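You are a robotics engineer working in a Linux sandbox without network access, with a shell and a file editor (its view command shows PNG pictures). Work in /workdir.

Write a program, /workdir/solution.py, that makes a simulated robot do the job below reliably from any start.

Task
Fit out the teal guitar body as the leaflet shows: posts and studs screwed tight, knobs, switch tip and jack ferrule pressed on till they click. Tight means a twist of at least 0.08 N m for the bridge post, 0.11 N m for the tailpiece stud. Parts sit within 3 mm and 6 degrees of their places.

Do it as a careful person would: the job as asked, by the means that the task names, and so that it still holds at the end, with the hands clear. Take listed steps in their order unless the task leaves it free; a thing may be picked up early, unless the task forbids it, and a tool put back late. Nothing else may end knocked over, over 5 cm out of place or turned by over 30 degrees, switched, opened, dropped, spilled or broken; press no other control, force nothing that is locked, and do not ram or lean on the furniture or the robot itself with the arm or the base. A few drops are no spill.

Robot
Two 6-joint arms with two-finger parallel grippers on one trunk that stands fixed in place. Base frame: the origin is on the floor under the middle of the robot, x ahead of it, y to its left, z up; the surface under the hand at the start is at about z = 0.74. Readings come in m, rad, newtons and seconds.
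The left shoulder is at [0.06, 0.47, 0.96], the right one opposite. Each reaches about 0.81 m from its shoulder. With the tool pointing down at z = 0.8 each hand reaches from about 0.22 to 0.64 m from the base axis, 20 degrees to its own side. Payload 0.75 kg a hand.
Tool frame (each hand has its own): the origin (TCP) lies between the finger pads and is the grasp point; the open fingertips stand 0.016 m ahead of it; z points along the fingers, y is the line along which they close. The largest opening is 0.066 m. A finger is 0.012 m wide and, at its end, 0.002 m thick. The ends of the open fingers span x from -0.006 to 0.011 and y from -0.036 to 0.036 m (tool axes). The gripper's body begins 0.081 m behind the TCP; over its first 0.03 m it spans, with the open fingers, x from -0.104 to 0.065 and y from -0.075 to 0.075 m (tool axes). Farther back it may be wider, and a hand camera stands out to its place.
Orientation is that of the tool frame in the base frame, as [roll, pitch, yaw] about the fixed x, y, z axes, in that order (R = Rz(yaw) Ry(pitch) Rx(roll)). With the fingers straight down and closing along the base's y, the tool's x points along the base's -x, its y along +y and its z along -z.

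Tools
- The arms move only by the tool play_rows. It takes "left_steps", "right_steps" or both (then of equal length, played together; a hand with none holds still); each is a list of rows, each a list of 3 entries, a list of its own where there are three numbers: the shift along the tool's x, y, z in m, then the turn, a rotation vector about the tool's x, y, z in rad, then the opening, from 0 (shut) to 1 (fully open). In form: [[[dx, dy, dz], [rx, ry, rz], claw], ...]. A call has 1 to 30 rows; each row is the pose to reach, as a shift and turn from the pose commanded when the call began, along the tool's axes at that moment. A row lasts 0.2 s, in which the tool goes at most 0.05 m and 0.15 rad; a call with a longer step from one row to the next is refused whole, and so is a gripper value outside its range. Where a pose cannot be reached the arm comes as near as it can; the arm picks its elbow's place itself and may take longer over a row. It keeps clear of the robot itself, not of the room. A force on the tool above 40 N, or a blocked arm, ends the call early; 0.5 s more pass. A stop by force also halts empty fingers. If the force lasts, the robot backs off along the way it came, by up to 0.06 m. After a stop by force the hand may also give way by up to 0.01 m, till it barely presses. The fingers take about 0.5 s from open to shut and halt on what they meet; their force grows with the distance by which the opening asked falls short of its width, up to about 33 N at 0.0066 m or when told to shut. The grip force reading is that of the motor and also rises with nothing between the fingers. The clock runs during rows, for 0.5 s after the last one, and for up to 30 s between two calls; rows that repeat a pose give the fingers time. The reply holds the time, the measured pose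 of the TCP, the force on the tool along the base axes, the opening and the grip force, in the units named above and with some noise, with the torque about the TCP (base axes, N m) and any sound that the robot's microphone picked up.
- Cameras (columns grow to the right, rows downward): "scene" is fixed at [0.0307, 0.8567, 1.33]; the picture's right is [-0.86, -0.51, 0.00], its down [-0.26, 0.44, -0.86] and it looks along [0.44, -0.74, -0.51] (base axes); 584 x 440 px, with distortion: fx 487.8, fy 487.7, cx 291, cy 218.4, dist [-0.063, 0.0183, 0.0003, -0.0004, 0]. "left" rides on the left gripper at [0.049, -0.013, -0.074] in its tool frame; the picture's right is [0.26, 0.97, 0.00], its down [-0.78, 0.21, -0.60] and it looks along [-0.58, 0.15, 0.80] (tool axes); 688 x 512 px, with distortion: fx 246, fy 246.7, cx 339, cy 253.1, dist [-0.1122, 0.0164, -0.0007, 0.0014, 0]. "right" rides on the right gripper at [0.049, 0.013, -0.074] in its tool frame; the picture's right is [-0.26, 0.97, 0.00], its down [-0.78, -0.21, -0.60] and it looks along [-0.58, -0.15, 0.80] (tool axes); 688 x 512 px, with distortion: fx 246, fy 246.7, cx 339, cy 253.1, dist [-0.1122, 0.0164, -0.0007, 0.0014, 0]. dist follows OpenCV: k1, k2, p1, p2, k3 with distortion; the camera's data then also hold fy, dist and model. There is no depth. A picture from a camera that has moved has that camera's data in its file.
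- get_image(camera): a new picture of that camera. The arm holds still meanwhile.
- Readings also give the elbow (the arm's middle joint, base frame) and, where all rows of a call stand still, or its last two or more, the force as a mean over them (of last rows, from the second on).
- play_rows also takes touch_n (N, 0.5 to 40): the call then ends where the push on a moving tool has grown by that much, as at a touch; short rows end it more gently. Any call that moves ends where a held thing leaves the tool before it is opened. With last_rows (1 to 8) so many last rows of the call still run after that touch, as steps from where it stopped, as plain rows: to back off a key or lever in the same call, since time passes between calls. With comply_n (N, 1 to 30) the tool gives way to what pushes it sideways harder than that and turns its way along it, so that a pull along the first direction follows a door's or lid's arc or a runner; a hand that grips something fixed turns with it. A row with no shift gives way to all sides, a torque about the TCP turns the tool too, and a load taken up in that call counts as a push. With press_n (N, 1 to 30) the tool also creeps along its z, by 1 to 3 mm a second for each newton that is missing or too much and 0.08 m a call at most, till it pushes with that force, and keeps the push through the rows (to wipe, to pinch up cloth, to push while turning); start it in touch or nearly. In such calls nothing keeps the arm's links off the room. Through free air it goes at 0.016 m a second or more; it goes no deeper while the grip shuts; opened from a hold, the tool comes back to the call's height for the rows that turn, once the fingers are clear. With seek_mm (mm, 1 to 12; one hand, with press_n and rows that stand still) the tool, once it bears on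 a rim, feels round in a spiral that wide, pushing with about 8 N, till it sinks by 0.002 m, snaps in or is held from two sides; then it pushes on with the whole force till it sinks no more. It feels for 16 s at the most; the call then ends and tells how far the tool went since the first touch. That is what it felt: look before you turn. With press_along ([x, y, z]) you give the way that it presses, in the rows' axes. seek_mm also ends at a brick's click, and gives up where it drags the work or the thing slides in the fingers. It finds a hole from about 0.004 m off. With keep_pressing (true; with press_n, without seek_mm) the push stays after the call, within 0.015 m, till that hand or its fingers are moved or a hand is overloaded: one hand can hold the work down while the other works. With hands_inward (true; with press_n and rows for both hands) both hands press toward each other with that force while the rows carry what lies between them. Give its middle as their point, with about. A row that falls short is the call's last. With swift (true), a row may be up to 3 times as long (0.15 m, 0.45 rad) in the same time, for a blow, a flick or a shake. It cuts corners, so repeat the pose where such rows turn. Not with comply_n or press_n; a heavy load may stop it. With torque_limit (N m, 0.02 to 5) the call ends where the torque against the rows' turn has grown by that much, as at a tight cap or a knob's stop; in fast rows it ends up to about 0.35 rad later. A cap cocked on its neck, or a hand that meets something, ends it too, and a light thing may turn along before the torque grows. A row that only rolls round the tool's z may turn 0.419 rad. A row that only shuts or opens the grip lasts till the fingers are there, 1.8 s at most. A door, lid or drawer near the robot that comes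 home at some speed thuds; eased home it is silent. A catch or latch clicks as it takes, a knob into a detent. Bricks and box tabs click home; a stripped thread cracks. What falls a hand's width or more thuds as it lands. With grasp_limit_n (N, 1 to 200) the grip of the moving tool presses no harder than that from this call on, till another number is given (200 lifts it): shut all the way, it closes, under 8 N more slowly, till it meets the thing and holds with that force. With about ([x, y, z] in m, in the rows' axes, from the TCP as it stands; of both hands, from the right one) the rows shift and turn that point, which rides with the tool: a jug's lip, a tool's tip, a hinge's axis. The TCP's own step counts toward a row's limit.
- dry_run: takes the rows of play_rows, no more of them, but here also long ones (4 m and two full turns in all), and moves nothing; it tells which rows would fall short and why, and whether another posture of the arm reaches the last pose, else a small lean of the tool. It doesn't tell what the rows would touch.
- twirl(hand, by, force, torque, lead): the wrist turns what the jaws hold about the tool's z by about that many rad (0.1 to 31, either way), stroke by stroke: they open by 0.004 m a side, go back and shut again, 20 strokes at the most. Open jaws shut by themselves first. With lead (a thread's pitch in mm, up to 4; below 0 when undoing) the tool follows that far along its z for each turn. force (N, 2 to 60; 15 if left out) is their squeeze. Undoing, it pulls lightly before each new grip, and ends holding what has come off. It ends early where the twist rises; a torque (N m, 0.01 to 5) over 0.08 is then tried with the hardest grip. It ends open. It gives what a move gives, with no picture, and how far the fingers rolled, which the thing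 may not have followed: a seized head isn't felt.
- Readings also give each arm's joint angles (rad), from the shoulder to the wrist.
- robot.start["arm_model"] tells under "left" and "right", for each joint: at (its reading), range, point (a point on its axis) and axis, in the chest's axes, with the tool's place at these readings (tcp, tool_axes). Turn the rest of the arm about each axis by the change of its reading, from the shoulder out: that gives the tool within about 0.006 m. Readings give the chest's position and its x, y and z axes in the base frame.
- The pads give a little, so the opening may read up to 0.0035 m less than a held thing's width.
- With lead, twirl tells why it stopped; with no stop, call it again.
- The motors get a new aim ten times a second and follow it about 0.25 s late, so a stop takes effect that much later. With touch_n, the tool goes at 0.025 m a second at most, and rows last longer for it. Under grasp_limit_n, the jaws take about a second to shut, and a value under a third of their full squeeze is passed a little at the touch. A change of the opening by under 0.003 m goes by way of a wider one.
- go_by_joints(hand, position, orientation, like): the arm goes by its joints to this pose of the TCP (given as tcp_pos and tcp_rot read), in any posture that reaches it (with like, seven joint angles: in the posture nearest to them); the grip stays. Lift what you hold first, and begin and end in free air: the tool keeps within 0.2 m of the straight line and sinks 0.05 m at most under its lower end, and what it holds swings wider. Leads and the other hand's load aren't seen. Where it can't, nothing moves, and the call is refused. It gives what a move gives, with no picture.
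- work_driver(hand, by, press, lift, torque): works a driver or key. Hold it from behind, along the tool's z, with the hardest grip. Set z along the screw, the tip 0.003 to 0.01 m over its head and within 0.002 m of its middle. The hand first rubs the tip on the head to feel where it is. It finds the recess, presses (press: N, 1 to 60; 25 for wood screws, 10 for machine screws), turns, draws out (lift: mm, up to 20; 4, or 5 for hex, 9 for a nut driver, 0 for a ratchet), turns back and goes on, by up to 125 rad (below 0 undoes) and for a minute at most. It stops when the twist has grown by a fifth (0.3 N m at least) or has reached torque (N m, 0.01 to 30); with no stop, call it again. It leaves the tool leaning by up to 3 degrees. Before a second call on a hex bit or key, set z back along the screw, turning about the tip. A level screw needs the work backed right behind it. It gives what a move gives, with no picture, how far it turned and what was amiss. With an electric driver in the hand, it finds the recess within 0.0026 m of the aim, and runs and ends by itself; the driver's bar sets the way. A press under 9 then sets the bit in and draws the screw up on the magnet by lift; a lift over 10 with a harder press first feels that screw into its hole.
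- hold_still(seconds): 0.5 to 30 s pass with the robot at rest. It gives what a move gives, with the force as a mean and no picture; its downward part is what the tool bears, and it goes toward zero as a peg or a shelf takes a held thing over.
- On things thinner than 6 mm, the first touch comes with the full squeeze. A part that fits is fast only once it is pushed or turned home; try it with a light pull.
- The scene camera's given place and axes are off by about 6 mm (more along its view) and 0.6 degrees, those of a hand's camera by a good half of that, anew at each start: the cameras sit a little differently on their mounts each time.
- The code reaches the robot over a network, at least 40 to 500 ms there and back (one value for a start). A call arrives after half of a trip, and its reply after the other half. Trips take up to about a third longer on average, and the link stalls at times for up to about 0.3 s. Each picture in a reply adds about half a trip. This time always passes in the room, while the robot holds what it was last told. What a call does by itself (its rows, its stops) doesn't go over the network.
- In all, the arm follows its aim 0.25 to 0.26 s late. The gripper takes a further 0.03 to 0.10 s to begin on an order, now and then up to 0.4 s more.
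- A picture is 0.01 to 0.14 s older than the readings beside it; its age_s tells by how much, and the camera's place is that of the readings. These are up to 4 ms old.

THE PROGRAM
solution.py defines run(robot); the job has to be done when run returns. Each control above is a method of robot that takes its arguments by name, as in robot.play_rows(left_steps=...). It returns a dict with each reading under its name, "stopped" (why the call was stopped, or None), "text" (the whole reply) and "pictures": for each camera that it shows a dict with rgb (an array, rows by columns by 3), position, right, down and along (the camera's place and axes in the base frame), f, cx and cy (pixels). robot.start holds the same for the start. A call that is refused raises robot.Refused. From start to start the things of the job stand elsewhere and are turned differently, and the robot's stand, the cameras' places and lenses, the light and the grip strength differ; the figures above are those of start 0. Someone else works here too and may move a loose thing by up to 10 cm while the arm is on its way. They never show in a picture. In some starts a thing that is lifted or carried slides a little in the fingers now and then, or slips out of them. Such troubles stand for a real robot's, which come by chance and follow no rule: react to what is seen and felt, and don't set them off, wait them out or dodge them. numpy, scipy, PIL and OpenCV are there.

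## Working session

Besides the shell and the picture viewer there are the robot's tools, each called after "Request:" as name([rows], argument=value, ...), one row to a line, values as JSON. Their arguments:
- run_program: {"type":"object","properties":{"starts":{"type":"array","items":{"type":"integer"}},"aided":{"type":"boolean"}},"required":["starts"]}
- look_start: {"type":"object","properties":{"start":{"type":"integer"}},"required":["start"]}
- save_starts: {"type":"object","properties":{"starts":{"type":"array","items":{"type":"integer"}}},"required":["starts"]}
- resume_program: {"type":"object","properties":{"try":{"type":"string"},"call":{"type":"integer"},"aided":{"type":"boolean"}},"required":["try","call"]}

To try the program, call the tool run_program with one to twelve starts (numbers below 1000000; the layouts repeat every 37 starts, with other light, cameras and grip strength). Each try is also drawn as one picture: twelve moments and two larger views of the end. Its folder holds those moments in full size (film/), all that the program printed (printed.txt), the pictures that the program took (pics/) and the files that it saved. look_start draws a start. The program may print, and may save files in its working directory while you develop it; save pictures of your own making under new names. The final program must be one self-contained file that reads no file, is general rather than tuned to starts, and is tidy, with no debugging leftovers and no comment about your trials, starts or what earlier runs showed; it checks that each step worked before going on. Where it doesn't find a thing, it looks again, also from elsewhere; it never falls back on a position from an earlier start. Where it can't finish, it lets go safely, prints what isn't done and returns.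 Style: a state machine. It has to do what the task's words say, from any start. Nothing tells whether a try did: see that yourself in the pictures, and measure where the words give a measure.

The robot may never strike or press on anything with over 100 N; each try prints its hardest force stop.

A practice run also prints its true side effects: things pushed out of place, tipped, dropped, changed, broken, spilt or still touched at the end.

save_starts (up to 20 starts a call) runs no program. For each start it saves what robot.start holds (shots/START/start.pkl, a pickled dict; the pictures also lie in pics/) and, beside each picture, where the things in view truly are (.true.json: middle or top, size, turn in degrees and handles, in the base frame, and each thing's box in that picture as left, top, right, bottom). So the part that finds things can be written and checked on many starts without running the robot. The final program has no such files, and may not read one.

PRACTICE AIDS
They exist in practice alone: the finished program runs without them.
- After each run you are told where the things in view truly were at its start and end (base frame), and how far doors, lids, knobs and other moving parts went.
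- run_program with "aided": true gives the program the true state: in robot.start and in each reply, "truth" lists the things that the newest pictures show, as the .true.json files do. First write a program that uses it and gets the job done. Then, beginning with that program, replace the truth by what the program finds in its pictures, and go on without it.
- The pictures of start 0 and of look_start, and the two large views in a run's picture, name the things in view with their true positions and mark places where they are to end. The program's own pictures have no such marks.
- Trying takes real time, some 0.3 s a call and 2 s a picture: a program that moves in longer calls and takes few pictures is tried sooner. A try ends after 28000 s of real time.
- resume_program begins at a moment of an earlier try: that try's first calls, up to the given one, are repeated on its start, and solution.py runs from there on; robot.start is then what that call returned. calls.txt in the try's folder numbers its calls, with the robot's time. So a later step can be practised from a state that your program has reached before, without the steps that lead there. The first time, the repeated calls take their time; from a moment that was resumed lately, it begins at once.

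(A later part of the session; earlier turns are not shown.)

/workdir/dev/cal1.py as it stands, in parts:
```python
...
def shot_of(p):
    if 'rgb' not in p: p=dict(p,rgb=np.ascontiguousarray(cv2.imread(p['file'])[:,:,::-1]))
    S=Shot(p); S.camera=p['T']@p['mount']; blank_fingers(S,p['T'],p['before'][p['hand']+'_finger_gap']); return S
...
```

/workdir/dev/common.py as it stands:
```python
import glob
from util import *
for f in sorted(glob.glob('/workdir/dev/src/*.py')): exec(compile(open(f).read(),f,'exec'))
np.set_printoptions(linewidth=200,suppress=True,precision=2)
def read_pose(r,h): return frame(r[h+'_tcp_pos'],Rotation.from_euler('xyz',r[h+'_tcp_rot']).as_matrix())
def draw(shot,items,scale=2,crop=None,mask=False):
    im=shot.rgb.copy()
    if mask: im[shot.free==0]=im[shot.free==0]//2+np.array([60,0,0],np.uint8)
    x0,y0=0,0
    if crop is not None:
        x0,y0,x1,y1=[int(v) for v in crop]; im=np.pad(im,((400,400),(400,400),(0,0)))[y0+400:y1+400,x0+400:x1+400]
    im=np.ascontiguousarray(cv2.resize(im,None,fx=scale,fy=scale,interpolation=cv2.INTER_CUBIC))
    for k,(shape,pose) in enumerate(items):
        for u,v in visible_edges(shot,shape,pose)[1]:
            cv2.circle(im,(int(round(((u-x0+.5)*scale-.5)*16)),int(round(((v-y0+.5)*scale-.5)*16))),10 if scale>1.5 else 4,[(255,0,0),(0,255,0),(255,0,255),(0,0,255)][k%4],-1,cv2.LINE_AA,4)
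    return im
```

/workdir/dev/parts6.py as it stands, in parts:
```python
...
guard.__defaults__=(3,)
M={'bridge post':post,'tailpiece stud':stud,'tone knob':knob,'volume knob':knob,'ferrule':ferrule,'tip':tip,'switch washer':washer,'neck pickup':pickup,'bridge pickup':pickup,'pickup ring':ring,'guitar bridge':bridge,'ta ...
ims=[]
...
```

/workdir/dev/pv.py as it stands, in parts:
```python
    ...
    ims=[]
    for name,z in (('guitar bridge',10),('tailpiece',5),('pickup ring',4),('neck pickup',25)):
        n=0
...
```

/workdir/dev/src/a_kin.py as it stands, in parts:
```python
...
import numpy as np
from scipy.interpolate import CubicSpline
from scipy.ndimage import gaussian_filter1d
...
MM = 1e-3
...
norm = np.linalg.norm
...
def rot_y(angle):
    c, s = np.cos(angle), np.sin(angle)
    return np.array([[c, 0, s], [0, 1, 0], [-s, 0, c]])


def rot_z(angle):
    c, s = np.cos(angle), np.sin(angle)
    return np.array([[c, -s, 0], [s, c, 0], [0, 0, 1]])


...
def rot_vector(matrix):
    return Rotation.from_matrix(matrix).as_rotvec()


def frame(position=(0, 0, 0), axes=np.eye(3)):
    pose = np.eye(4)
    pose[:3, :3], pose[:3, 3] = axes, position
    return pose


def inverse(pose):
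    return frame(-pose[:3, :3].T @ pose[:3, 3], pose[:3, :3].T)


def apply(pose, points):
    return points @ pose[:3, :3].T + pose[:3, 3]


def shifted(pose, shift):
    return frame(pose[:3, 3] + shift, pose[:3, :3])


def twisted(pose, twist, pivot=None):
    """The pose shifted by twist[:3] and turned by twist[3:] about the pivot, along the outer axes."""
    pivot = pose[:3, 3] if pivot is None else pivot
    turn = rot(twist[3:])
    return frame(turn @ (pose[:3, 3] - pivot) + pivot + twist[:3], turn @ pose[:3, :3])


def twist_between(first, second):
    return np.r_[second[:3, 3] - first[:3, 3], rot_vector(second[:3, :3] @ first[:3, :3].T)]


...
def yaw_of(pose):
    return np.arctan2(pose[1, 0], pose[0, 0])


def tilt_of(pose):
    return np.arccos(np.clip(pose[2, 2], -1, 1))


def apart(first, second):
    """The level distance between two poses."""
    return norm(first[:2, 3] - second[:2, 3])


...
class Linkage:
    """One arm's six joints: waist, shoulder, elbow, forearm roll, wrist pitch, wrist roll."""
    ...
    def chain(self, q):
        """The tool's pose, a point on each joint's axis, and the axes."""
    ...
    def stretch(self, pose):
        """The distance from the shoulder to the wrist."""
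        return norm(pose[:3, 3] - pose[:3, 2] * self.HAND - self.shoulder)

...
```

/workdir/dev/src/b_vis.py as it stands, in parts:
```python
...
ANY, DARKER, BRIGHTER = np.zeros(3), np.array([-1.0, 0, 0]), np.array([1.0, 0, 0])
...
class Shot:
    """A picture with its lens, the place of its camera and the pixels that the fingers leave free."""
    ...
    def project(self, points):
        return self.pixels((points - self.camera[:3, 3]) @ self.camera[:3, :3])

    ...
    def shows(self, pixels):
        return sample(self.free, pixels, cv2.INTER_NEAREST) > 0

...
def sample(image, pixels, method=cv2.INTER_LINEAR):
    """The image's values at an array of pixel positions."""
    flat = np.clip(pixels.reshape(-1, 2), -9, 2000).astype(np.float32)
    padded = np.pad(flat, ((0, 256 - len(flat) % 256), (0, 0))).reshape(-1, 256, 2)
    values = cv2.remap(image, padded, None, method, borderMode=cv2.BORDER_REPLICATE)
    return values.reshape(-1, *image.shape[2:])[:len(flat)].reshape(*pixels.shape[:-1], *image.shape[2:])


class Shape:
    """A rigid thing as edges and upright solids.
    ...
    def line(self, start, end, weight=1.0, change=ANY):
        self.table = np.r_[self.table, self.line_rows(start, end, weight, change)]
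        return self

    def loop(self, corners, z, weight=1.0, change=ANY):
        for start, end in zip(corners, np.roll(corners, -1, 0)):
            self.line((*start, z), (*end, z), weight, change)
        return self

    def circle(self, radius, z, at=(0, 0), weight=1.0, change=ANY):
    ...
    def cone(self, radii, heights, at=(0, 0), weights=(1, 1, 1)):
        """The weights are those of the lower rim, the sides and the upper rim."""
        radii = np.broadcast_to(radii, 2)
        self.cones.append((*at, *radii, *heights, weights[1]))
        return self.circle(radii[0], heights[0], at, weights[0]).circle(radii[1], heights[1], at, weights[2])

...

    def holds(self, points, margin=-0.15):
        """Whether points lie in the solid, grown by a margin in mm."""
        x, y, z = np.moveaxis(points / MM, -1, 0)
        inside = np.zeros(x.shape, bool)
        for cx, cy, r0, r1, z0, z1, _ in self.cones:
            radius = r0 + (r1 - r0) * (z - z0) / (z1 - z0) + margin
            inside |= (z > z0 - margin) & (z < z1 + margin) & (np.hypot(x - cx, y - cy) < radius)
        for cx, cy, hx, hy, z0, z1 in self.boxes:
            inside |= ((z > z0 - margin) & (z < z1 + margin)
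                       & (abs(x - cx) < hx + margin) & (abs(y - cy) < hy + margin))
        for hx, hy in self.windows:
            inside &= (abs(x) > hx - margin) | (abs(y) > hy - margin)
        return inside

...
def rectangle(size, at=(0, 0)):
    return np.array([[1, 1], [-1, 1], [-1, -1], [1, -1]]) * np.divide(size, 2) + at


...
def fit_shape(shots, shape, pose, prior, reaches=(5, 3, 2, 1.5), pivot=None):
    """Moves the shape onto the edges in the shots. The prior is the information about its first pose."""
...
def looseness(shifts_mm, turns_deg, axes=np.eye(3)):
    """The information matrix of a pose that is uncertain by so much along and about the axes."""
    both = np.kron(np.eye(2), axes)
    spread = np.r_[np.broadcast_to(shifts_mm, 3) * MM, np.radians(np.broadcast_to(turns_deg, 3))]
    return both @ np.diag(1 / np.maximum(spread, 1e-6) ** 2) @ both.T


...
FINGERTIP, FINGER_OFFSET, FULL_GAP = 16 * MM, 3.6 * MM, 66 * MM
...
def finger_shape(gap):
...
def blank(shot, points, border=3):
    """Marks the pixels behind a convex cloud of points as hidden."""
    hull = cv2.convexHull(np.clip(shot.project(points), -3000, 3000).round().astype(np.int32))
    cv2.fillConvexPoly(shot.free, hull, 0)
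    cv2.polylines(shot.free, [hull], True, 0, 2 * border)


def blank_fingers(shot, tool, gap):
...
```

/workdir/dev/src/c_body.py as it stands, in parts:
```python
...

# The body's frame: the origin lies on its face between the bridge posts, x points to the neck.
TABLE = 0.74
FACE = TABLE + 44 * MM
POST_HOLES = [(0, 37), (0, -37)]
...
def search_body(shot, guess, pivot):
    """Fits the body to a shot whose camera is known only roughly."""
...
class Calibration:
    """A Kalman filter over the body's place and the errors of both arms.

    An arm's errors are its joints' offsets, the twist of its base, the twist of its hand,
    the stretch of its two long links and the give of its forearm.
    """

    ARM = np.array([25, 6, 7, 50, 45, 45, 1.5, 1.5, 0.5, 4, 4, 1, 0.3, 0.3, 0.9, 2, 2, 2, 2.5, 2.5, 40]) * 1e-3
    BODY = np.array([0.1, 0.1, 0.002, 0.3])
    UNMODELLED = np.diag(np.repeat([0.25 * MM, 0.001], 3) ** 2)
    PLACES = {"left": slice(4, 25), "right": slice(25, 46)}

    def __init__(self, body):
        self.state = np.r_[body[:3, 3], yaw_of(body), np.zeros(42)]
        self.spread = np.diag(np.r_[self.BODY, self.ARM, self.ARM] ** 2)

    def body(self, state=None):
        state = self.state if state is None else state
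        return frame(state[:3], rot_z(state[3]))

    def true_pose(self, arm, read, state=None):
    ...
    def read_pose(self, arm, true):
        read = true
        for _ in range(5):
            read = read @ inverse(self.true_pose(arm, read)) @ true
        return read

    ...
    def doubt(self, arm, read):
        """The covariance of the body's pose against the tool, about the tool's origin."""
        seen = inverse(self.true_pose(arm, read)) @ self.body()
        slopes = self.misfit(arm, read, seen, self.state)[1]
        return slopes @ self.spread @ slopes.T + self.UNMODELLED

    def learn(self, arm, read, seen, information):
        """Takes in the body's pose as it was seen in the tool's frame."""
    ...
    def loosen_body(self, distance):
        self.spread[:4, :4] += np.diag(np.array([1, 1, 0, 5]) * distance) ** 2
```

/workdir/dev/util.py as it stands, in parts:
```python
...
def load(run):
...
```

```bash
cd /workdir/dev; sed -i 's/FACE = TABLE + 44 \* MM/FACE = TABLE + 45 * MM/; s/BODY = np.array(\[0.1, 0.1, 0.002, 0.3\])/BODY = np.array([0.1, 0.1, 0.0002, 0.3])/' src/c_body.py
cat > src/d_parts.py <<'E'
# ---------------------------------------------------------------- the parts

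@dataclass
class Grip:
    """Where the fingertips go on a part (mm), its width there, and the heading of the tool's x."""
    point: tuple
    width: float
    heading: float = 0.0
    cost: float = 0.0


@dataclass(eq=False)
class Kind:
    name: str
    shape: Shape
    face: float             # the height in mm of the level edges by which it is spotted
    period: float           # the turn after which it looks the same; 0 for a round part
    grips: list
    shelf: float = TABLE    # the height on which it is laid out

    @property
    def height(self):
        return self.shape.corners[:, 2].max()

    @property
    def radius(self):
        return norm(self.shape.corners[:, :2], axis=1).max()


def pickup_shape(dot_weight):
    shape = Shape().box((37.6, 69.6), (0, 24), weights=(0.4, 0.4, 0)).loop(rectangle((36.4, 67.8)), 24.8)
    for x in (-9, 9):
        for y in np.arange(-2.5, 3) * 10.3:
            shape.circle(2.35, 25, (x, y), dot_weight)
    return shape


def ring_shape():
    shape = Shape().box((46.7, 89.7), (0, 8), weights=(0.4, 0.4, 1))
    shape.windows.append((19.6, 35.6))
    return shape.loop(rectangle((39.2, 71.2)), 8).loop(rectangle((39.2, 71.2)), 0, 0.4)


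def bridge_shape():
    shape = Shape().box((13.1, 91.1), (0, 9.7), weights=(0.3, 0.3, 1))
    for k in np.arange(-2.5, 3):
        shape.box((5.2, 8.4), (9.7, 12.5), (1.4 * k, 10.25 * k), (0.4, 0, 0.2))
    return shape.circle(3.1, 9.7, (0, 37), 2).circle(3.1, 9.7, (0, -37), 2)


def tailpiece_shape():
    shape = Shape().box((17.9, 101.7), (0, 4.6), weights=(1, 1, 0.7)).box((16.4, 57.6), (4.6, 11.3), (0, 0), (0.2, 0.3, 0.5))
    return shape.circle(4.9, 4.6, (0, 41)).circle(4.9, 4.6, (0, -41))


def guard_shape():
    outline = [(-72.1, 23.7), (-75.6, 3.6), (-76.9, -6.3), (-76, -12.6), (-72.9, -18.2), (-66.3, -21.5), (-57.1, -21.8),
               (-47.1, -19.7), (-37.2, -17.3), (-25.7, -16), (-14.2, -15.5), (-2.8, -16.1), (8.6, -17.4), (20.1, -19.7),
               (31.5, -22), (42.9, -23.5), (54.3, -24.1), (64.3, -22.9), (70.3, -20.1), (74.9, -15.6), (77.3, -9.1),
               (77.3, -2.1), (74.6, 7.7), (68.3, 23.7)]
    shape = Shape(spacing=2).box((154, 47.5), (0, 2.9), weights=(0, 0, 0)).loop(outline, 3, change=BRIGHTER)
    return shape.circle(2.6, 3, (-55, 2.5), 2).circle(2.6, 3, (55, -2.5), 2)


def knob_shape():
    return Shape().cone((12.1, 11.1), (0, 15), weights=(0.7, 1, 0.8)).circle(7.6, 15.4)


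def bar_grips(width, z, offsets):
    return [Grip((0, y, z), width, np.pi / 2, abs(y) / 30) for y in offsets]


POST = Kind("bridge post", Shape().cone(3.4, (0, 11), weights=(0.2, 0.5, 0)).cone(9.6, (11, 18.6), weights=(0.2, 0.3, 1))
            .cone(2.2, (18.6, 28.8), weights=(0, 0.7, 0.7)), 18.6, 0, [Grip((0, 0, 10), 20)])
STUD = Kind("tailpiece stud", Shape().cone(3.9, (0, 16.8), weights=(0.5, 1, 0)).cone(8.4, (16.8, 30.7), weights=(1, 1, 0))
            .circle(8.1, 31), 31, 0, [Grip((0, 0, 19), 17)])
FERRULE = Kind("jack ferrule", Shape().cone(5.8, (0, 13.2), weights=(0.2, 0.3, 0))
               .cone(9.5, (13.2, 21.4), weights=(0.2, 0.3, 1)).circle(2.8, 21.4, change=DARKER), 21.4, 0,
               [Grip((0, 0, 14), 19.5)])
TIP = Kind("switch tip", Shape().cone((4.3, 5.2), (0, 12.4), weights=(1, 1, 0)).cone((5.2, 4.6), (12.4, 16.2), weights=(0, 1, 0.4))
           .cone((4.6, 3.2), (16.2, 18.8), weights=(0, 1, 0.4)), 16, 0, [Grip((0, 0, 6), 10)])
VOLUME_KNOB = Kind("amber knob", knob_shape(), 15, 0, [Grip((0, 0, 4), 24)])
TONE_KNOB = Kind("black knob", knob_shape(), 15, 0, [Grip((0, 0, 4), 24)])
WASHER = Kind("switch washer", Shape().cone(16.7, (0, 1.6), weights=(0.2, 0, 1)).circle(6.4, 1.6), 1.6, 0,
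              [Grip((0, 0, -1.5), 33)], TABLE + 16 * MM)
GUARD = Kind("pickguard", guard_shape(), 3, 2 * np.pi, [Grip((-12, 4, -1), 39)], TABLE + 17 * MM)
BLACK_PICKUP = Kind("black pickup", pickup_shape(0.6), 25, np.pi, bar_grips(38, 17, (0, -22, 22)))
SILVER_PICKUP = Kind("silver pickup", pickup_shape(0.25), 25, np.pi, bar_grips(38, 17, (0, -22, 22)))
RING = Kind("pickup ring", ring_shape(), 8, np.pi,
            bar_grips(47, 2, (0, -30, 30)) + [Grip((0, y, 2), 9, 0, 2) for y in (-40.3, 40.3)])
BRIDGE = Kind("bridge", bridge_shape(), 9.7, np.pi, bar_grips(14, 2, (0, -28, 28)))
TAILPIECE = Kind("tailpiece", tailpiece_shape(), 4.6, np.pi, bar_grips(18, 3, (0, -20, 20)))


# ---------------------------------------------------------------- spotting parts

class Patch:
    """A level rectangle of the room as a raster of square millimetres."""

    def __init__(self, low, high):
        self.low = np.array(low, float)
        self.size = tuple(cv2.getOptimalDFTSize(int(n)) for n in (np.array(high) - low) / MM)

    def points(self, height):
        cells = np.moveaxis(np.indices(self.size), 0, -1)
        return np.dstack([self.low + cells * MM, np.full(self.size, height)])

    def views(self, shots, height):
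        """Each shot laid onto the patch, with a weight for every cell."""
        points = self.points(height).astype(np.float32)
        for shot in shots:
            pixels, sight = shot.project(points), shot.camera[:3, 3] - points
            seen = cv2.erode(shot.shows(pixels).astype(np.uint8), np.ones((5, 5)))
            yield sample(shot.image, pixels), (seen * (sight[..., 2] / (sight ** 2).sum(2)) ** 4).astype(np.float32)

    def edge_field(self, shots, height):
        """The edges on which the shots agree at this height, as complex numbers with the doubled direction."""
        total, weights = 0, 3.0
        for image, weight in self.views(shots, height):
            image = cv2.GaussianBlur(image, (0, 0), 0.7)
            slopes = cv2.Sobel(image, -1, 0, 1) / 8 + 1j * cv2.Sobel(image, -1, 1, 0) / 8
            edges = (slopes ** 2).sum(2)
            total, weights = total + weight * edges / (abs(edges) + 4.0 ** 2), weights + weight
        return total / weights


def spot(shots, patch, kind, floor, count):
    """The likeliest poses of upright parts of a kind, by matching the edges of their face."""
    table = kind.shape.table
    table = table[(abs(table[:, 2] / MM - kind.face) < 0.6) & (table[:, 5] == 0)]
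    spectrum = fft2(patch.edge_field(shots, floor + kind.face * MM).astype(np.complex64))
    best, yaws = np.zeros(patch.size, np.float32), np.zeros(patch.size)
    for yaw in np.arange(0, kind.period + 1e-6, 2.5 * MM / kind.radius):
        cells = (table[:, :3] @ rot_z(yaw).T / MM).round().astype(int)
        normals = (table[:, 4] - 1j * table[:, 3]) * np.exp(1j * yaw)
        template = np.zeros(patch.size, np.complex64)
        np.add.at(template, (cells[:, 0], cells[:, 1]), table[:, 9] * normals ** 2 / abs(normals))
        score = ifft2(spectrum * fft2(template).conj()).real / (table[:, 9] @ abs(normals))
        yaws[score > best] = yaw
        best = np.maximum(best, score).astype(np.float32)
    peaks = np.argwhere((best == cv2.dilate(best, np.ones((13, 13)))) & (best > 0.08))
    peaks = sorted(map(tuple, peaks), key=lambda cell: -best[cell])[:count]
    return [Fit(frame((*(patch.low + np.array(cell) * MM), floor), rot_z(yaws[cell])), best[cell]) for cell in peaks]


def colour_at(shots, points):
    """The median colour of some points over the shots that show them."""
    colours = [sample(shot.image, pixels)[shot.shows(pixels)] for shot in shots for pixels in [shot.project(points)]]
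    colours = np.concatenate(colours)
    return np.median(colours, axis=0) if len(colours) else np.array([1.0, 0, 0])


def around(radius, z):
    angles = np.arange(16) * np.pi / 8
    return np.c_[radius * np.cos(angles), radius * np.sin(angles), 0 * angles + z] * MM


E
sed -i 's/^from scipy.interpolate import CubicSpline/from scipy.fft import fft2, ifft2\nfrom scipy.interpolate import CubicSpline/' src/a_kin.py
python3 cal1.py | grep '^\['; cp truth2.pkl truth.pkl
cat > det1.py <<'E'
from pv import *
import time
NM={'bridge post':POST,'tailpiece stud':STUD,'tone knob':TONE_KNOB,'volume knob':VOLUME_KNOB,'ferrule':FERRULE,'tip':TIP,'switch washer':WASHER,'neck pickup':SILVER_PICKUP,'bridge pickup':BLACK_PICKUP,'pickup ring':RING,'guitar bridge':BRIDGE,'tailpiece':TAILPIECE,'white pickguard':GUARD}
if __name__=='__main__':
 out={}
 for st in TR:
  t0=time.time()
  for h,patch,kinds in (('left',Patch((.22,0),(.82,.72)),(GUARD,WASHER,TONE_KNOB,FERRULE,TIP)),('right',Patch((.22,-.66),(.82,0)),(SILVER_PICKUP,RING,BRIDGE,TAILPIECE,POST,STUD))):
    Ss=[shot_of(p) for p in A if p['st']==st and p['hand']==h and p['tag']=='survey']
    for k in kinds:
        o=[]
        for c in spot(Ss,patch,k,k.shelf,{TONE_KNOB:5,GUARD:2,WASHER:2,TIP:12,FERRULE:3,BRIDGE:2,TAILPIECE:2}.get(k,3)):
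            f=fit_shape(Ss,k.shape,c.pose,looseness((3,3,.7),(.3,.3,3)),(3,2,1.5))
            t=min(TR[st].values(),key=lambda t:apart(t['pose'],f.pose)); d=apart(t['pose'],f.pose)/MM
            if k is TIP and d>5 and len(o)>1: o.append('.'); continue
            o.append('%s %.2f/%.2f'%((NM[t['name']].name.split()[-1]+('T' if t['tilt']>3 else '')) if d<8 else '-',c.support,f.support))
        out.setdefault(k.name,[]).append(f'{st} '+' | '.join(o))
  print(time.time()-t0)
 for k in out: print(k); print('\n'.join('   '+l for l in out[k]))
E
python3 det1.py
```

```text
[461.41  82.5  784.98 -89.52]
[460.13 186.17 784.89 -88.65]
[463.89  35.28 784.95 -89.07]
[465.84 125.08 784.92 -90.35]
[464.36  74.25 784.94 -90.29]
[465.95  22.7  785.   -90.94]
12.837011098861694Traceback (most recent call last):
  File "/workdir/dev/det1.py", line 16, in <module>
    o.append('%s %.2f/%.2f'%((NM[t['name']].name.split()[-1]+('T' if t['tilt']>3 else '')) if d<8 else '-',c.support,f.support))
                              ~~^^^^^^^^^^^
KeyError: 'jack ferrule'
```

```bash
cd /workdir/dev; sed -i "s/'ferrule':FERRULE,/'ferrule':FERRULE,'jack ferrule':FERRULE,'switch tip':TIP,/" det1.py; python3 -c "
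import pickle
T=pickle.load(open('truth.pkl','rb'))
for st in T:
    for t in T[st].values():
        if t['name'] in('jack ferrule','switch tip'): print(st,{k:v for k,v in t.items() if k!='pose'})"; python3 det1.py
```

```text
2 {'name': 'switch tip', 'centre': [0.631, 0.432, 0.749], 'size': [0.011, 0.011, 0.018], 'yaw': -73.0, 'tilt': 0, 'foot_top_z': [0.74, 0.758]}
2 {'name': 'jack ferrule', 'centre': [0.346, 0.505, 0.75], 'size': [0.02, 0.02, 0.02], 'yaw': 57.0, 'tilt': 0, 'foot_top_z': [0.74, 0.76]}
13.355824708938599
13.381044149398804
13.09941554069519
13.284987211227417
12.721099615097046
10.936170816421509
pickguard
   1 pickguard 0.95/0.90 | - 0.40/0.18
   2 pickguard 0.94/0.93 | - 0.39/0.35
   3 pickguard 0.94/0.91 | - 0.39/0.15
   5 pickguard 0.95/0.87 | - 0.40/0.22
   6 pickguard 0.94/0.95 | - 0.38/0.24
   8 pickguard 0.92/0.89 | - 0.39/0.19
switch washer
   1 washer 0.97/0.92 | knob 0.58/0.26
   2 washer 0.95/0.93 | knob 0.66/0.40
   3 washer 0.97/0.95 | knob 0.57/0.30
   5 washer 0.96/0.92 | knob 0.58/0.32
   6 washer 0.97/0.95 | knob 0.48/0.36
   8 washer 0.97/0.95 | knob 0.61/0.37
black knob
   1 knob 0.94/0.74 | knob 0.92/0.74 | - 0.91/0.34 | knob 0.91/0.86 | knob 0.90/0.76
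   2 knob 0.95/0.91 | knob 0.95/0.87 | knob 0.90/0.90 | - 0.72/0.44 | knob 0.72/0.82
   3 knob 0.92/0.75 | knob 0.92/0.76 | knob 0.92/0.85 | knob 0.92/0.78 | - 0.86/0.27
   5 knob 0.93/0.86 | - 0.92/0.38 | knob 0.89/0.87 | knob 0.89/0.90 | knob 0.86/0.89
   6 knob 0.94/0.82 | knob 0.94/0.90 | - 0.91/0.37 | knob 0.89/0.89 | knob 0.86/0.84
   8 knob 0.96/0.85 | knob 0.92/0.85 | knob 0.90/0.68 | knob 0.89/0.84 | - 0.86/0.37
jack ferrule
   1 ferrule 0.94/0.84 | - 0.78/0.58 | knob 0.75/0.39
   2 ferrule 0.95/0.91 | knob 0.77/0.53 | - 0.75/0.28
   3 ferrule 0.92/0.89 | - 0.73/0.61 | knob 0.73/0.43
   5 ferrule 0.94/0.89 | - 0.79/0.26 | - 0.74/0.36
   6 ferrule 0.96/0.90 | - 0.75/0.72 | knob 0.73/0.43
   8 ferrule 0.81/0.73 | knob 0.76/0.47 | - 0.74/0.66
switch tip
   1 - 0.92/0.30 | tip 0.92/0.56 | washer 0.83/0.41 | . | . | ferrule 0.77/0.26 | . | knob 0.72/0.29 | knob 0.71/0.37 | . | . | .
   2 - 0.89/0.40 | tip 0.86/0.67 | . | washer 0.73/0.35 | . | . | . | . | knob 0.64/0.29 | ferrule 0.64/0.35 | . | .
   3 tip 0.88/0.51 | ferrule 0.84/0.24 | washer 0.84/0.37 | . | . | . | . | . | . | . | knob 0.55/0.24 | .
   5 tip 0.92/0.58 | - 0.90/0.42 | . | ferrule 0.78/0.29 | . | washer 0.73/0.28 | . | . | . | . | . | .
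   6 tip 0.91/0.58 | - 0.79/0.47 | washer 0.76/0.43 | . | . | . | . | ferrule 0.70/0.36 | knob 0.63/0.33 | . | . | .
   8 tip 0.87/0.55 | washer 0.85/0.42 | . | . | ferrule 0.78/0.34 | knob 0.76/0.27 | . | . | . | . | . | .
silver pickup
   1 pickup 0.85/0.66 | pickup 0.75/0.59 | - 0.68/0.48
   2 pickup 0.83/0.62 | pickup 0.73/0.71 | - 0.67/0.47
   3 pickup 0.83/0.72 | pickup 0.77/0.45 | - 0.68/0.60
   5 pickup 0.76/0.72 | pickup 0.73/0.62 | ring 0.66/0.45
   6 pickup 0.80/0.73 | pickup 0.72/0.48 | - 0.60/0.47
   8 pickup 0.88/0.59 | pickup 0.76/0.58 | ring 0.61/0.43
pickup ring
   1 ring 0.93/0.91 | ring 0.90/0.84 | pickup 0.54/0.31
   2 ring 0.94/0.84 | ring 0.93/0.83 | - 0.41/0.33
   3 ring 0.95/0.88 | ring 0.92/0.87 | - 0.70/0.70
   5 ring 0.94/0.84 | ring 0.90/0.91 | pickup 0.54/0.36
   6 ring 0.93/0.85 | ring 0.92/0.83 | - 0.72/0.68
   8 ring 0.95/0.87 | ring 0.91/0.83 | - 0.63/0.35
bridge
   1 bridge 0.77/0.83 | - 0.46/0.55
   2 bridge 0.84/0.92 | - 0.48/0.62
   3 bridge 0.81/0.85 | tailpiece 0.43/0.41
   5 bridge 0.81/0.88 | tailpiece 0.50/0.38
   6 bridge 0.75/0.79 | - 0.41/0.55
   8 bridge 0.83/0.85 | - 0.45/0.59
tailpiece
   1 tailpiece 0.88/0.79 | bridge 0.52/0.45
   2 tailpiece 0.80/0.72 | bridge 0.57/0.32
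   3 tailpiece 0.82/0.76 | bridge 0.52/0.43
   5 tailpiece 0.88/0.70 | bridge 0.55/0.44
   6 tailpiece 0.57/0.64 | bridge 0.49/0.35
   8 tailpiece 0.66/0.78 | bridge 0.49/0.39
bridge post
   1 post 0.83/0.73 | post 0.82/0.77 | - 0.60/0.49
   2 post 0.87/0.75 | stud 0.84/0.36 | post 0.83/0.77
   3 post 0.91/0.78 | post 0.89/0.78 | - 0.63/0.33
   5 post 0.95/0.94 | post 0.93/0.79 | - 0.63/0.46
   6 post 0.88/0.68 | stud 0.70/0.36 | - 0.55/0.37
   8 post 0.93/0.82 | post 0.91/0.82 | studT 0.67/0.48
tailpiece stud
   1 stud 0.91/0.79 | stud 0.72/0.76 | - 0.70/0.37
   2 stud 0.92/0.82 | post 0.75/0.41 | post 0.73/0.41
   3 stud 0.91/0.85 | post 0.74/0.38 | stud 0.73/0.81
   5 stud 0.94/0.82 | post 0.94/0.48 | stud 0.86/0.86
   6 stud 0.89/0.68 | post 0.78/0.39 | stud 0.67/0.70
   8 stud 0.84/0.86 | post 0.67/0.42 | - 0.65/0.36
```

```bash
cd /workdir/dev; python3 - <<'E'
s=open('src/d_parts.py').read()
s=s.replace("cone(5.8, (0, 13.2)","cone(5.8, (0, 12)").replace(".cone(9.5, (13.2, 21.4), weights=(0.2, 0.3, 1)).circle(2.8, 21.4, change=DARKER), 21.4, 0,\n               [Grip((0, 0, 14), 19.5)])",".cone(9.6, (12, 20.2), weights=(0.2, 0.3, 1)).circle(2.8, 20.2, change=DARKER), 20.2, 0,\n               [Grip((0, 0, 13.5), 20)])")
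s=s.replace("[Grip((0, 0, 10), 20)]","[Grip((0, 0, 12.5), 20)]").replace("[Grip((0, 0, 19), 17)]","[Grip((0, 0, 21), 17)]")
s=s.replace("(4.3, 5.2), (0, 12.4)","(4.3, 5.35), (0, 12)").replace("(5.2, 4.6), (12.4, 16.2)","(5.35, 4.6), (12, 15.5)").replace("(4.6, 3.2), (16.2, 18.8), weights=(0, 1, 0.4)), 16,","(4.6, 2.8), (15.5, 17.6), weights=(0, 1, 0.4)), 15.5,")
open('src/d_parts.py','w').write(s)
E
cat > src/e_arm.py <<'E'
# ---------------------------------------------------------------- the arms

DOWN = np.diag([-1.0, 1, -1])


class Arm:
    """Moves one hand through true poses and takes its pictures."""

    def __init__(self, robot, readings, calibration, name):
        self.robot, self.readings, self.calibration, self.name = robot, readings, calibration, name
        self.side = 1 if name == "left" else -1
        shoulder = np.add(readings["chest position"], readings["arm_model"][name]["point"][1])
        self.linkage = Linkage(shoulder.round(3))
        self.command, self.opening = self.read(), FULL_GAP
        self.mount = inverse(self.read()) @ camera_of(readings["pictures"][name])

    def reading(self, what):
        return np.array(self.readings[f"{self.name}_{what}"], float)

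    def read(self):
        return frame(self.reading("tcp_pos"), Rotation.from_euler("xyz", self.reading("tcp_rot")).as_matrix())

    @property
    def pose(self):
        return self.calibration.true_pose(self, self.read())

    @property
    def gap(self):
        return float(self.reading("finger_gap"))

    def joints(self, pose=None):
        """The joint angles as they read now, or as they would read at a true pose."""
        return self.linkage.joints(self.read() if pose is None else self.calibration.read_pose(self, pose))

    def call(self, control, **arguments):
        reply = getattr(self.robot, control)(**arguments)
        self.readings.update(reply)
        return reply

    def look(self):
        shot, pose = Shot(self.robot.get_image(camera=self.name)["pictures"][self.name]), self.pose
        shot.camera = pose @ self.mount
        blank_fingers(shot, pose, self.gap)
        return shot

    def lags(self, q):
        """By how much an aim must lead each joint: against its weight, and against its friction."""
        tool, points, _ = self.linkage.chain(q)
        reach, forearm = norm((points[3] + tool[:3, 3] - 2 * points[0])[:2]) / 2, norm((points[3] - points[2])[:2])
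        return (np.array([0, -0.04 * reach, -0.03 * forearm, 0, 0, 0]),
                np.array([0.0015, 0.003 + 0.021 * reach, 0.005, 0.002, 0.002, 0.002]))

    def play(self, commands, **options):
        origin, rows = inverse(self.command), []
        for command in commands:
            step = origin @ command
            rows.append([step[:3, 3].tolist(), rot_vector(step[:3, :3]).tolist(), self.opening / FULL_GAP])
        reply = self.call("play_rows", **{f"{self.name}_steps": rows}, **options)
        self.command = commands[-1]
        if reply["stopped"]:
            self.guess_command()
        return reply

    def guess_command(self):
        q = self.joints()
        self.command = self.linkage.tool(q + self.lags(q)[0])

    def slide(self, command, step=30 * MM, **options):
        """Leads the command along a straight line."""
        start, twist = self.command, twist_between(self.command, command)
        count = min(30, int(max(norm(twist[:3]) / step, norm(twist[3:]) / 0.13)) + 1)
        return self.play([twisted(start, twist * (k + 1) / count) for k in range(count)], **options)

    def move(self, pose, step=30 * MM, **options):
        """Goes straight to a pose, aiming past it by what the joints will lag."""
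        goal, now = self.joints(pose), self.joints()
        (weight, friction), way = self.lags(goal), goal - now
        lead = self.linkage.joints(self.command) - now - self.lags(now)[0]
        far = np.clip(abs(way) / 0.05, 0, 1)
        lead = np.sign(way) * ((1 - far) * np.maximum(np.sign(way) * lead, 0.7 * friction) + far * friction)
        aim = np.where(abs(way) > self.DEAD, goal + weight + lead, self.linkage.joints(self.command))
        return self.slide(self.linkage.tool(aim), step, **options)

    DEAD = np.array([0.5, 1.5, 1.5, 1, 1, 2]) * 1e-3

    def miss(self, pose, point=(0, 0, FINGERTIP)):
        """The twist that is left from the tool to a pose, taken at a point of the tool."""
        return twist_between(self.pose @ frame(point), pose @ frame(point))

    def settle(self, pose, level=0.6 * MM, height=1 * MM, point=(0, 0, FINGERTIP), tries=6):
        for _ in range(tries):
            miss = self.miss(pose, point)
            if norm(miss[:2]) < level and abs(miss[2]) < height and norm(miss[3:]) < 0.015:
                return True
            self.move(pose, 10 * MM)
        return False

    def swing(self, pose):
        """Goes by the joints, through free air."""
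        goal = self.joints(pose)
        weight, friction = self.lags(goal)
        q = goal + weight + friction * np.sign(goal - self.joints())
        command, s = self.linkage.tool(q), -self.side
        reply = self.call("go_by_joints", hand=self.name, position=command[:3, 3].tolist(),
                          orientation=Rotation.from_matrix(command[:3, :3]).as_euler("xyz").tolist(),
                          like=[s * q[0], q[1], 0.0, q[2], s * q[3], q[4], s * q[5]])
        self.command = command
        if reply["stopped"]:
            self.guess_command()
        return reply

    def grip(self, opening, **options):
        self.opening = float(np.clip(opening, 0, FULL_GAP))
        return self.play([self.command], **options)

    def reaches(self, pose):
        """Whether a pose as read lies well within the joints' ranges and off the wrist's singularity."""
        q = self.linkage.joints(pose)
        return (0.15 < self.linkage.stretch(pose) < 0.598 and abs(q[3]) < 2.6 and 0.3 < q[4] < 2.1
                and abs(q[5]) < 2.85)


def camera_of(picture):
    left, _, right = np.linalg.svd(np.array([picture["right"], picture["down"], picture["along"]], float).T)
    return frame(picture["position"], left @ right)


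# ---------------------------------------------------------------- room for the hands

class Relief:
    """The height of everything on the table, as a raster, and widened by several margins."""

    LOW, CELL, SIZE = np.array([0.0, -0.9]), 1.5 * MM, (700, 1200)
    MARGINS = ((1, 30.0), (2, 1.5), (4, 0.4), (7, 0.15))    # cells, and the cost of coming that near

    def __init__(self):
        self.heights = np.full(self.SIZE, TABLE, np.float32)
        self.layers = []

    def cells(self, points):
        return ((points[..., :2] - self.LOW) / self.CELL)[..., ::-1]

    def add(self, points, convex=True):
        """Raises the area within the points to the highest of them."""
        outline, area = self.cells(points).round().astype(np.int32), np.zeros(self.SIZE, np.float32)
        cv2.fillPoly(area, [cv2.convexHull(outline) if convex else outline], float(points[:, 2].max()))
        self.heights = np.maximum(self.heights, area)

    def add_shape(self, shape, pose):
        for solid in shape.solids():
            self.add(apply(pose, solid))

    def cost(self, points):
        if not self.layers:
            self.layers = [cv2.dilate(self.heights, cv2.getStructuringElement(cv2.MORPH_ELLIPSE, (2 * n + 1,) * 2))
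                           for n, _ in self.MARGINS]
        columns, rows = np.clip(self.cells(points).round().astype(int), 0, np.array(self.SIZE[::-1]) - 1).T
        depths = [(layer[rows, columns] - points[:, 2]).max() for layer in self.layers]
        return sum(cost * np.clip(depth / (2 * MM), 0, 1) for depth, (_, cost) in zip(depths, self.MARGINS))


def hand_points(opening):
    """Points on the lower side of a hand, in the tool's frame."""
    corners = np.array([[(4.9, 0, 16), (-4.9, 0, 16), (-4.9, 2, 16), (4.9, 2, 16)],
                        [(21, 4.5, -38), (-24.5, 5.3, -38), (-18, 26, -38), (21, 26, -38)]], float)
    corners = np.concatenate([corners + share * (np.roll(corners, 1, 1) - corners) for share in (0, 0.33, 0.67)], 1)
    finger = np.concatenate([corners[0] + share * (corners[1] - corners[0]) for share in np.linspace(0, 1, 7) ** 1.5])
    finger = finger * MM + (FINGER_OFFSET, opening / 2, 0)
    housing = [(x, y, -72) for x in (-108, -70, -35, 0, 35) for y in (-78, -40, 0, 40, 78) if x > -50 or abs(y) < 50]
    housing += [(68, y, -64) for y in (-35, 0, 35)]
    return np.r_[finger, finger * (1, -1, 1), np.array(housing) * MM]


E
python3 - <<'E'
s=open('/workdir/dev/src/b_vis.py').read()
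s=s.replace('''    def holds(self, points''','''    def solids(self):
        """The corners of each convex piece."""
        ring = np.array([(np.cos(angle), np.sin(angle), 0) for angle in np.arange(12) * np.pi / 6])
        for cx, cy, r0, r1, z0, z1, _ in self.cones:
            yield np.r_[r0 * ring + (cx, cy, z0), r1 * ring + (cx, cy, z1)] * MM
        for cx, cy, hx, hy, z0, z1 in self.boxes:
            yield np.array([(x, y, z) for x, y in rectangle((2 * hx, 2 * hy), (cx, cy)) for z in (z0, z1)]) * MM

    def holds(self, points''')
open('/workdir/dev/src/b_vis.py','w').write(s)
E
cat > devlog.py <<'E'


# ---- development hooks
import pickle, time, traceback
np.set_printoptions(linewidth=200, suppress=True, precision=2)
class Log:
    def __init__(s, robot): s.r = robot; s.L = []; s.Refused = robot.Refused; s.start = robot.start; s.last = robot.start; s.tag = ''; s.npic = 0
    def __getattr__(s, n):
        def f(**k):
            t = time.time(); r = getattr(s.r, n)(**k)
            rr = dict(r, pictures={a: {c: d for c, d in b.items() if c != 'rgb'} for a, b in r.get('pictures', {}).items()})
            s.L.append(dict(name=n, args=k, reply=rr, wall=time.time() - t, tag=s.tag, before={a: b for a, b in s.last.items() if a not in ('pictures', 'text', 'arm_model')}, notes=[]))
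            if 'left_tcp_pos' in r: s.last = r
            else: s.npic += 1
            extra = [l for l in r['text'].split('\n') if not l.startswith(('left_', 'right_', 'chest', 'time')) and l.strip() and n != 'get_image' and 'truth' not in l]
            if extra: print('   #%d %s:' % (len(s.L), n), ' / '.join(extra)[:400])
            return r
        return f
    def note(s, **k): s.L[-1]['notes'].append(k)
    def save(s): pickle.dump(s.L, open('log.pkl', 'wb'))
def run(robot):
    global LOG
    LOG = Log(robot); t = time.time()
    try: main(LOG)
    except Exception: print(traceback.format_exc()[-1500:])
    finally: LOG.save(); print('calls', len(LOG.L), 'pics', LOG.npic, 'sim', LOG.last['time'], 'wall', round(time.time() - t), 'cpu', round(time.process_time()))
_look = Arm.look
def look(self):
    shot = _look(self); shot.n = len(LOG.L); LOG.note(camera=shot.camera, T=self.pose, gap=self.gap, body=self.calibration.body()); return shot
Arm.look = look
_move = Arm.move
def move(self, pose, *a, **k):
    q0 = self.joints(); c0 = self.linkage.joints(self.command); r = _move(self, pose, *a, **k)
    LOG.note(q0=q0, c0=c0, goal=self.joints(pose), q=self.joints(), c=self.linkage.joints(self.command), miss=self.miss(pose)); return r
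Arm.move = move
E
cat > x0.py <<'E'
def above(p, yaw, arm, tilt=0.):
    head = np.arctan2(*(np.array(p) - arm.linkage.shoulder)[1::-1])
    return frame(p, rot_z(head) @ rot_y(-tilt) @ rot_z(yaw - head) @ DOWN)
class X:
    def __init__(s, robot):
        s.robot = robot; s.rd = dict(robot.start); s.cal = Calibration(frame((.47, .08, FACE), rot_z(-np.pi / 2)))
        s.L, s.R = s.arms = [Arm(robot, s.rd, s.cal, n) for n in ('left', 'right')]; s.parts = []
        for a in s.arms: s.park(a)
    def park(s, a): a.swing(above((.32, .38 * a.side, .94), -.26 * a.side, a))
    def setup(s, a, kinds):
        sd = a.side
        a.swing(above((.5, .4 * sd, .92), -.26 * sd, a))
        S = Shot(s.robot.get_image(camera=a.name)['pictures'][a.name]); S.camera = a.mount
        f = fit_shape([S], finger_shape(a.gap), np.eye(4), looseness(5, .22), (30, 20, 12, 7, 4, 2, 1.5), a.mount[:3, 3]); a.mount = inverse(f.pose) @ a.mount; print('mount', f.support)
        a.swing(above((.36, .03 + .11 * sd, .98), -.26 * sd, a)); S = a.look(); f = search_body(S, s.cal.body(), a.pose[:3, 3]); print('body', f.support)
        s.cal.learn(a, a.read(), inverse(a.pose) @ f.pose, f.information)
        y = np.clip((s.cal.body()[1, 3] - .05 + .08 * sd) * sd, .05, .3) * sd
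        for p, yaw, t in (((.44, y, .93), -1.5 * sd, 0), ((.42, y, .9), .6 * sd, 0)):
            a.swing(above(p, yaw, a, t)); s.see_body(a, a.look(), (9, 6, 4, 3, 2, 1.5))
        Ss = []
        for x, t in ((.32, 0), (.44, 0), (.56, 0), (.65, .35)):
            a.swing(above((x, .36 * sd, .94), -.26 * sd, a, t)); S = a.look(); s.see_body(a, S); Ss.append(S)
        patch = Patch((.22, 0), (.82, .72)) if sd > 0 else Patch((.22, -.66), (.82, 0))
        for S in Ss: cv2.fillPoly(S.free, [S.project(apply(s.cal.body(), BODY.rim * MM)).clip(-3000, 3000).astype(np.int32)], 0)
        for k, n in kinds:
            F = [fit_shape(Ss, k.shape, c.pose, looseness((3, 3, .7), (.3, .3, 3)), (3, 2, 1.5)) for c in spot(Ss, patch, k, k.shelf, n + 5)]
            F = [f for f in F if all(apart(f.pose, p[1]) > .015 for p in s.parts)]
            for f in sorted(F, key=lambda f: -f.support)[:n]: s.parts.append([k, f.pose]); print(k.name, f.pose[:3, 3] / MM, round(f.support, 2))
    def see_body(s, a, S, reaches=(4, 2.5, 1.5, 1.5), hide=()):
        free = S.free.copy(); T = a.pose
        for sh, P in [(p[0].shape, p[1]) for p in s.parts if p[1][2, 3] > .76] + list(hide): blank(S, apply(P, sh.corners))
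        f = fit_shape([S], BODY, s.cal.body(), np.linalg.inv(25 * s.cal.doubt(a, a.read())), reaches, T[:3, 3]); S.free = free
        if f.support > .6 and f.length > 200:
            d = (apply(s.cal.body() @ inverse(f.pose), T[:3, 3]) - T[:3, 3]) / MM
            s.cal.learn(a, a.read(), inverse(T) @ f.pose, f.information); S.camera = a.pose @ a.mount
            print('  body %.2f %d' % (f.support, f.length), d, s.cal.state[:4] * [1e3, 1e3, 1e3, 57.3])
    def relief(s, skip=None):
        r = Relief(); B = s.cal.body(); r.add(apply(B, BODY.rim * MM), False); r.add_shape(BODY, B)
        for p in s.parts:
            if p is not skip: r.add_shape(p[0].shape, p[1])
        return r
    def options(s, a, kind, pose, relief):
        g = kind.grips[0]; out = []; pts = hand_points((g.width + 12) * MM); E = inverse(frame(pose[:3, 3], DOWN))
        for yaw in np.arange(0, 6.28, np.pi if kind.period else np.pi / 8):
            for pitch in np.radians([0, 4, -4, 8, -8, 12, -12, 16, -16, 22, -22, 28, -28]):
                G = frame(np.array(g.point) * MM, rot_z(g.heading + yaw) @ rot_y(pitch) @ DOWN) @ frame((0 if kind in (POST, STUD) else -3 * MM, 0, -FINGERTIP))
                T = pose @ G
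                if a.linkage.stretch(T) < .62 and a.reaches(s.cal.read_pose(a, T)): out.append((abs(pitch) * 10 + relief.cost(apply(T, pts) + UP * .002) + .1 * abs(a.joints(T)[5]), G, pitch))
        return sorted(out, key=lambda o: o[0])
    def travel(s, a, T, z=.86):
        P = a.pose
        if P[2, 3] < z - .01: a.move(shifted(P, UP * (z - P[2, 3])))
        a.swing(s.lifted(a, T, max(0, z - T[2, 3])))
    def lifted(s, a, T, dz):
        T = shifted(T, UP * dz); v = (a.linkage.shoulder - T[:3, 3]) * (1, 1, 0)
        return shifted(T, v / norm(v) * max(0, a.linkage.stretch(s.cal.read_pose(a, T)) - .6) * 1.1)
    def refit(s, a, p, S, loose=(4, 4, .5), tilt=.3):
        f = fit_shape([S], p[0].shape, p[1], looseness(loose, (tilt, tilt, 4)), (6, 4, 2.5, 1.5, 1.5))
        print('  refit #%d %.2f' % (S.n, f.support), (f.pose - p[1])[:3, 3] / MM, 'tilt %.1f' % np.degrees(tilt_of(f.pose))); p[1] = f.pose; LOG.note(kind=p[0].name, pose=f.pose); return f
    def pick(s, a, p, seat=None, force=200):
        k = p[0]; print('PICK', k.name, a.name, len(LOG.L))
        O = s.options(a, k, p[1], s.relief(p))
        if seat is not None:
            O2 = s.options(a, k, seat, s.relief(p)); print('  seat', O2[0][0], O2[0][2]); O = [o for o in O if o[2] == O2[0][2]]
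        c, G, pitch = O[0]; print('  cost', c, pitch)
        a.opening = min(FULL_GAP, (k.grips[0].width + 24) * MM); s.travel(a, p[1] @ G)
        a.move(shifted(p[1] @ G, UP * (k.height - k.grips[0].point[2] * MM + .012))); s.refit(a, p, a.look())
        p[1] = frame(p[1][:3, 3], rot_z(yaw_of(p[1]))); a.opening = (k.grips[0].width + 12) * MM
        a.move(shifted(p[1] @ G, UP * .004), .01); n = len(LOG.L); ok = a.settle(p[1] @ G); print('  settled', ok, len(LOG.L) - n, a.miss(p[1] @ G) * 1000)
        hold = inverse(a.pose) @ p[1]; r = a.grip(0, grasp_limit_n=force); print('  gap', a.gap * 1000, a.reading('grip_force'), a.miss(p[1] @ G) * 1000)
        a.move(shifted(a.pose, UP * .03), .01); hold[1, 3] = 0
        return s.inhand(a, k, hold, a.look())
    def inhand(s, a, k, hold, S):
        T = a.pose; f = fit_shape([S], k.shape, T @ hold, looseness((2, .5, 2), (4, 6, 2), T[:3, :3]), (6, 4, 2.5, 1.5, 1.5), apply(T, np.array([0, 0, .012])))
        h = inverse(T) @ f.pose; print('  inhand #%d %.2f' % (S.n, f.support), twist_between(hold, h) * ([1e3] * 3 + [57.3] * 3), 'gap', a.gap * 1000); LOG.note(kind=k.name, pose=f.pose); return h
    def target(s, a, p, hold, seat):
        k = p[0]; rel = s.relief(p); pts = hand_points(a.gap + .008); O = []
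        for yaw in np.arange(0, 6.28, k.period or np.pi / 8):
            Z = frame(axes=rot_z(yaw)); T = seat @ Z @ inverse(hold); R = s.cal.read_pose(a, T)
            O.append((100 * (not a.reaches(R)) + 200 * max(0, a.linkage.stretch(R) - .59) + rel.cost(apply(T, pts) + UP * .002) + .1 * abs(a.joints(T)[5]), Z))
        c, Z = min(O, key=lambda o: o[0]); print('  target cost', c); return Z
    def show(s, a, tag, hold, seat):
        e = twist_between(s.cal.body() @ seat, a.pose @ hold)
        print('  %s #%d' % (tag, len(LOG.L)), e * ([1e3] * 3 + [57.3] * 3), 'F', a.reading('contact_force'), 'lag', (a.linkage.joints(a.command) - a.joints()) * 1000 // 1, 'gap %.1f' % (a.gap * 1000)); return e
    def hover(s, a, p, hold, seat, entry):
        seat = seat @ s.target(a, p, hold, s.cal.body() @ seat); goal = lambda dz: shifted(s.cal.body() @ seat @ inverse(hold), UP * dz * MM)
        s.travel(a, goal(entry + 20)); a.move(goal(entry + 8)); S = a.look(); s.cal.loosen_body(.001); s.see_body(a, S, hide=[(p[0].shape, a.pose @ hold)]); hold = s.inhand(a, p[0], hold, S)
        n = len(LOG.L); ok = a.settle(goal(entry + 3), .4 * MM, 1.5 * MM, hold[:3, 3]); s.show(a, 'hover %s %d' % (ok, len(LOG.L) - n), hold, seat)
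        return hold, seat
    def down(s, a, dz, **k):
        return a.slide(shifted(a.command, -UP * dz * MM), 4 * MM, **k)
    def release(s, a, p, hold, seat):
        p[1] = a.pose @ hold; a.grip(a.gap + .01); s.show(a, 'open', hold, seat); a.move(shifted(a.pose, UP * .03), .01); S = a.look(); s.cal.loosen_body(.002); s.see_body(a, S)
        s.refit(a, p, S, (2, 2, 3), 4); print('  RESULT', twist_between(s.cal.body() @ seat, p[1]) * ([1e3] * 3 + [57.3] * 3))
    def nearest(s, a, k): return sorted((p for p in s.parts if p[0] is k and p[1][2, 3] < .76), key=lambda p: norm(p[1][:3, 3] - a.linkage.shoulder))[0]
def at(xy, z=0): return frame(np.array([*xy, z]) * MM)
E
cat > x1.py <<'E'
def main(robot):
    s = X(robot); a = s.R
    s.setup(a, [(SILVER_PICKUP, 2), (RING, 2), (BRIDGE, 1), (TAILPIECE, 1), (POST, 2), (STUD, 2)])
    for k, entry, steps in ((SILVER_PICKUP, 0, (4, 4, 6, 6, 6)), (RING, 10, (4, 4, 4, 4))):
        p = s.nearest(a, k); seat = at(CAVITIES[1]); hold = s.pick(a, p, s.cal.body() @ seat); hold, seat = s.hover(a, p, hold, seat, entry)
        for d in steps: s.down(a, d); s.show(a, 'down', hold, seat)
        s.release(a, p, hold, seat)
    a.grip(FULL_GAP); s.park(a); a = s.L
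    s.setup(a, [(GUARD, 1), (WASHER, 1), (TONE_KNOB, 4), (FERRULE, 1), (TIP, 1)])
    for k, xy, entry, steps in ((TONE_KNOB, TONE_POTS[0], 11.5, (4, 4, 6, 10, 10, 10, 10, 10, 10)), (FERRULE, JACK_HOLE, 0, (4, 4, 6, 10, 10, 10, 10, 10, 10))):
        p = s.nearest(a, k); seat = at(xy); hold = s.pick(a, p, s.cal.body() @ seat); hold, seat = s.hover(a, p, hold, seat, entry)
        for d in steps: s.down(a, d); s.show(a, 'down', hold, seat)
        q = a.joints(); a.slide(a.linkage.tool(q + a.lags(q)[0]), .015); s.show(a, 'relax', hold, seat)
        s.release(a, p, hold, seat)
E
cat src/*.py devlog.py x0.py x1.py > ../solution.py; python3 -c "exec(open('/workdir/solution.py').read())"
```

```text
(no output)
```

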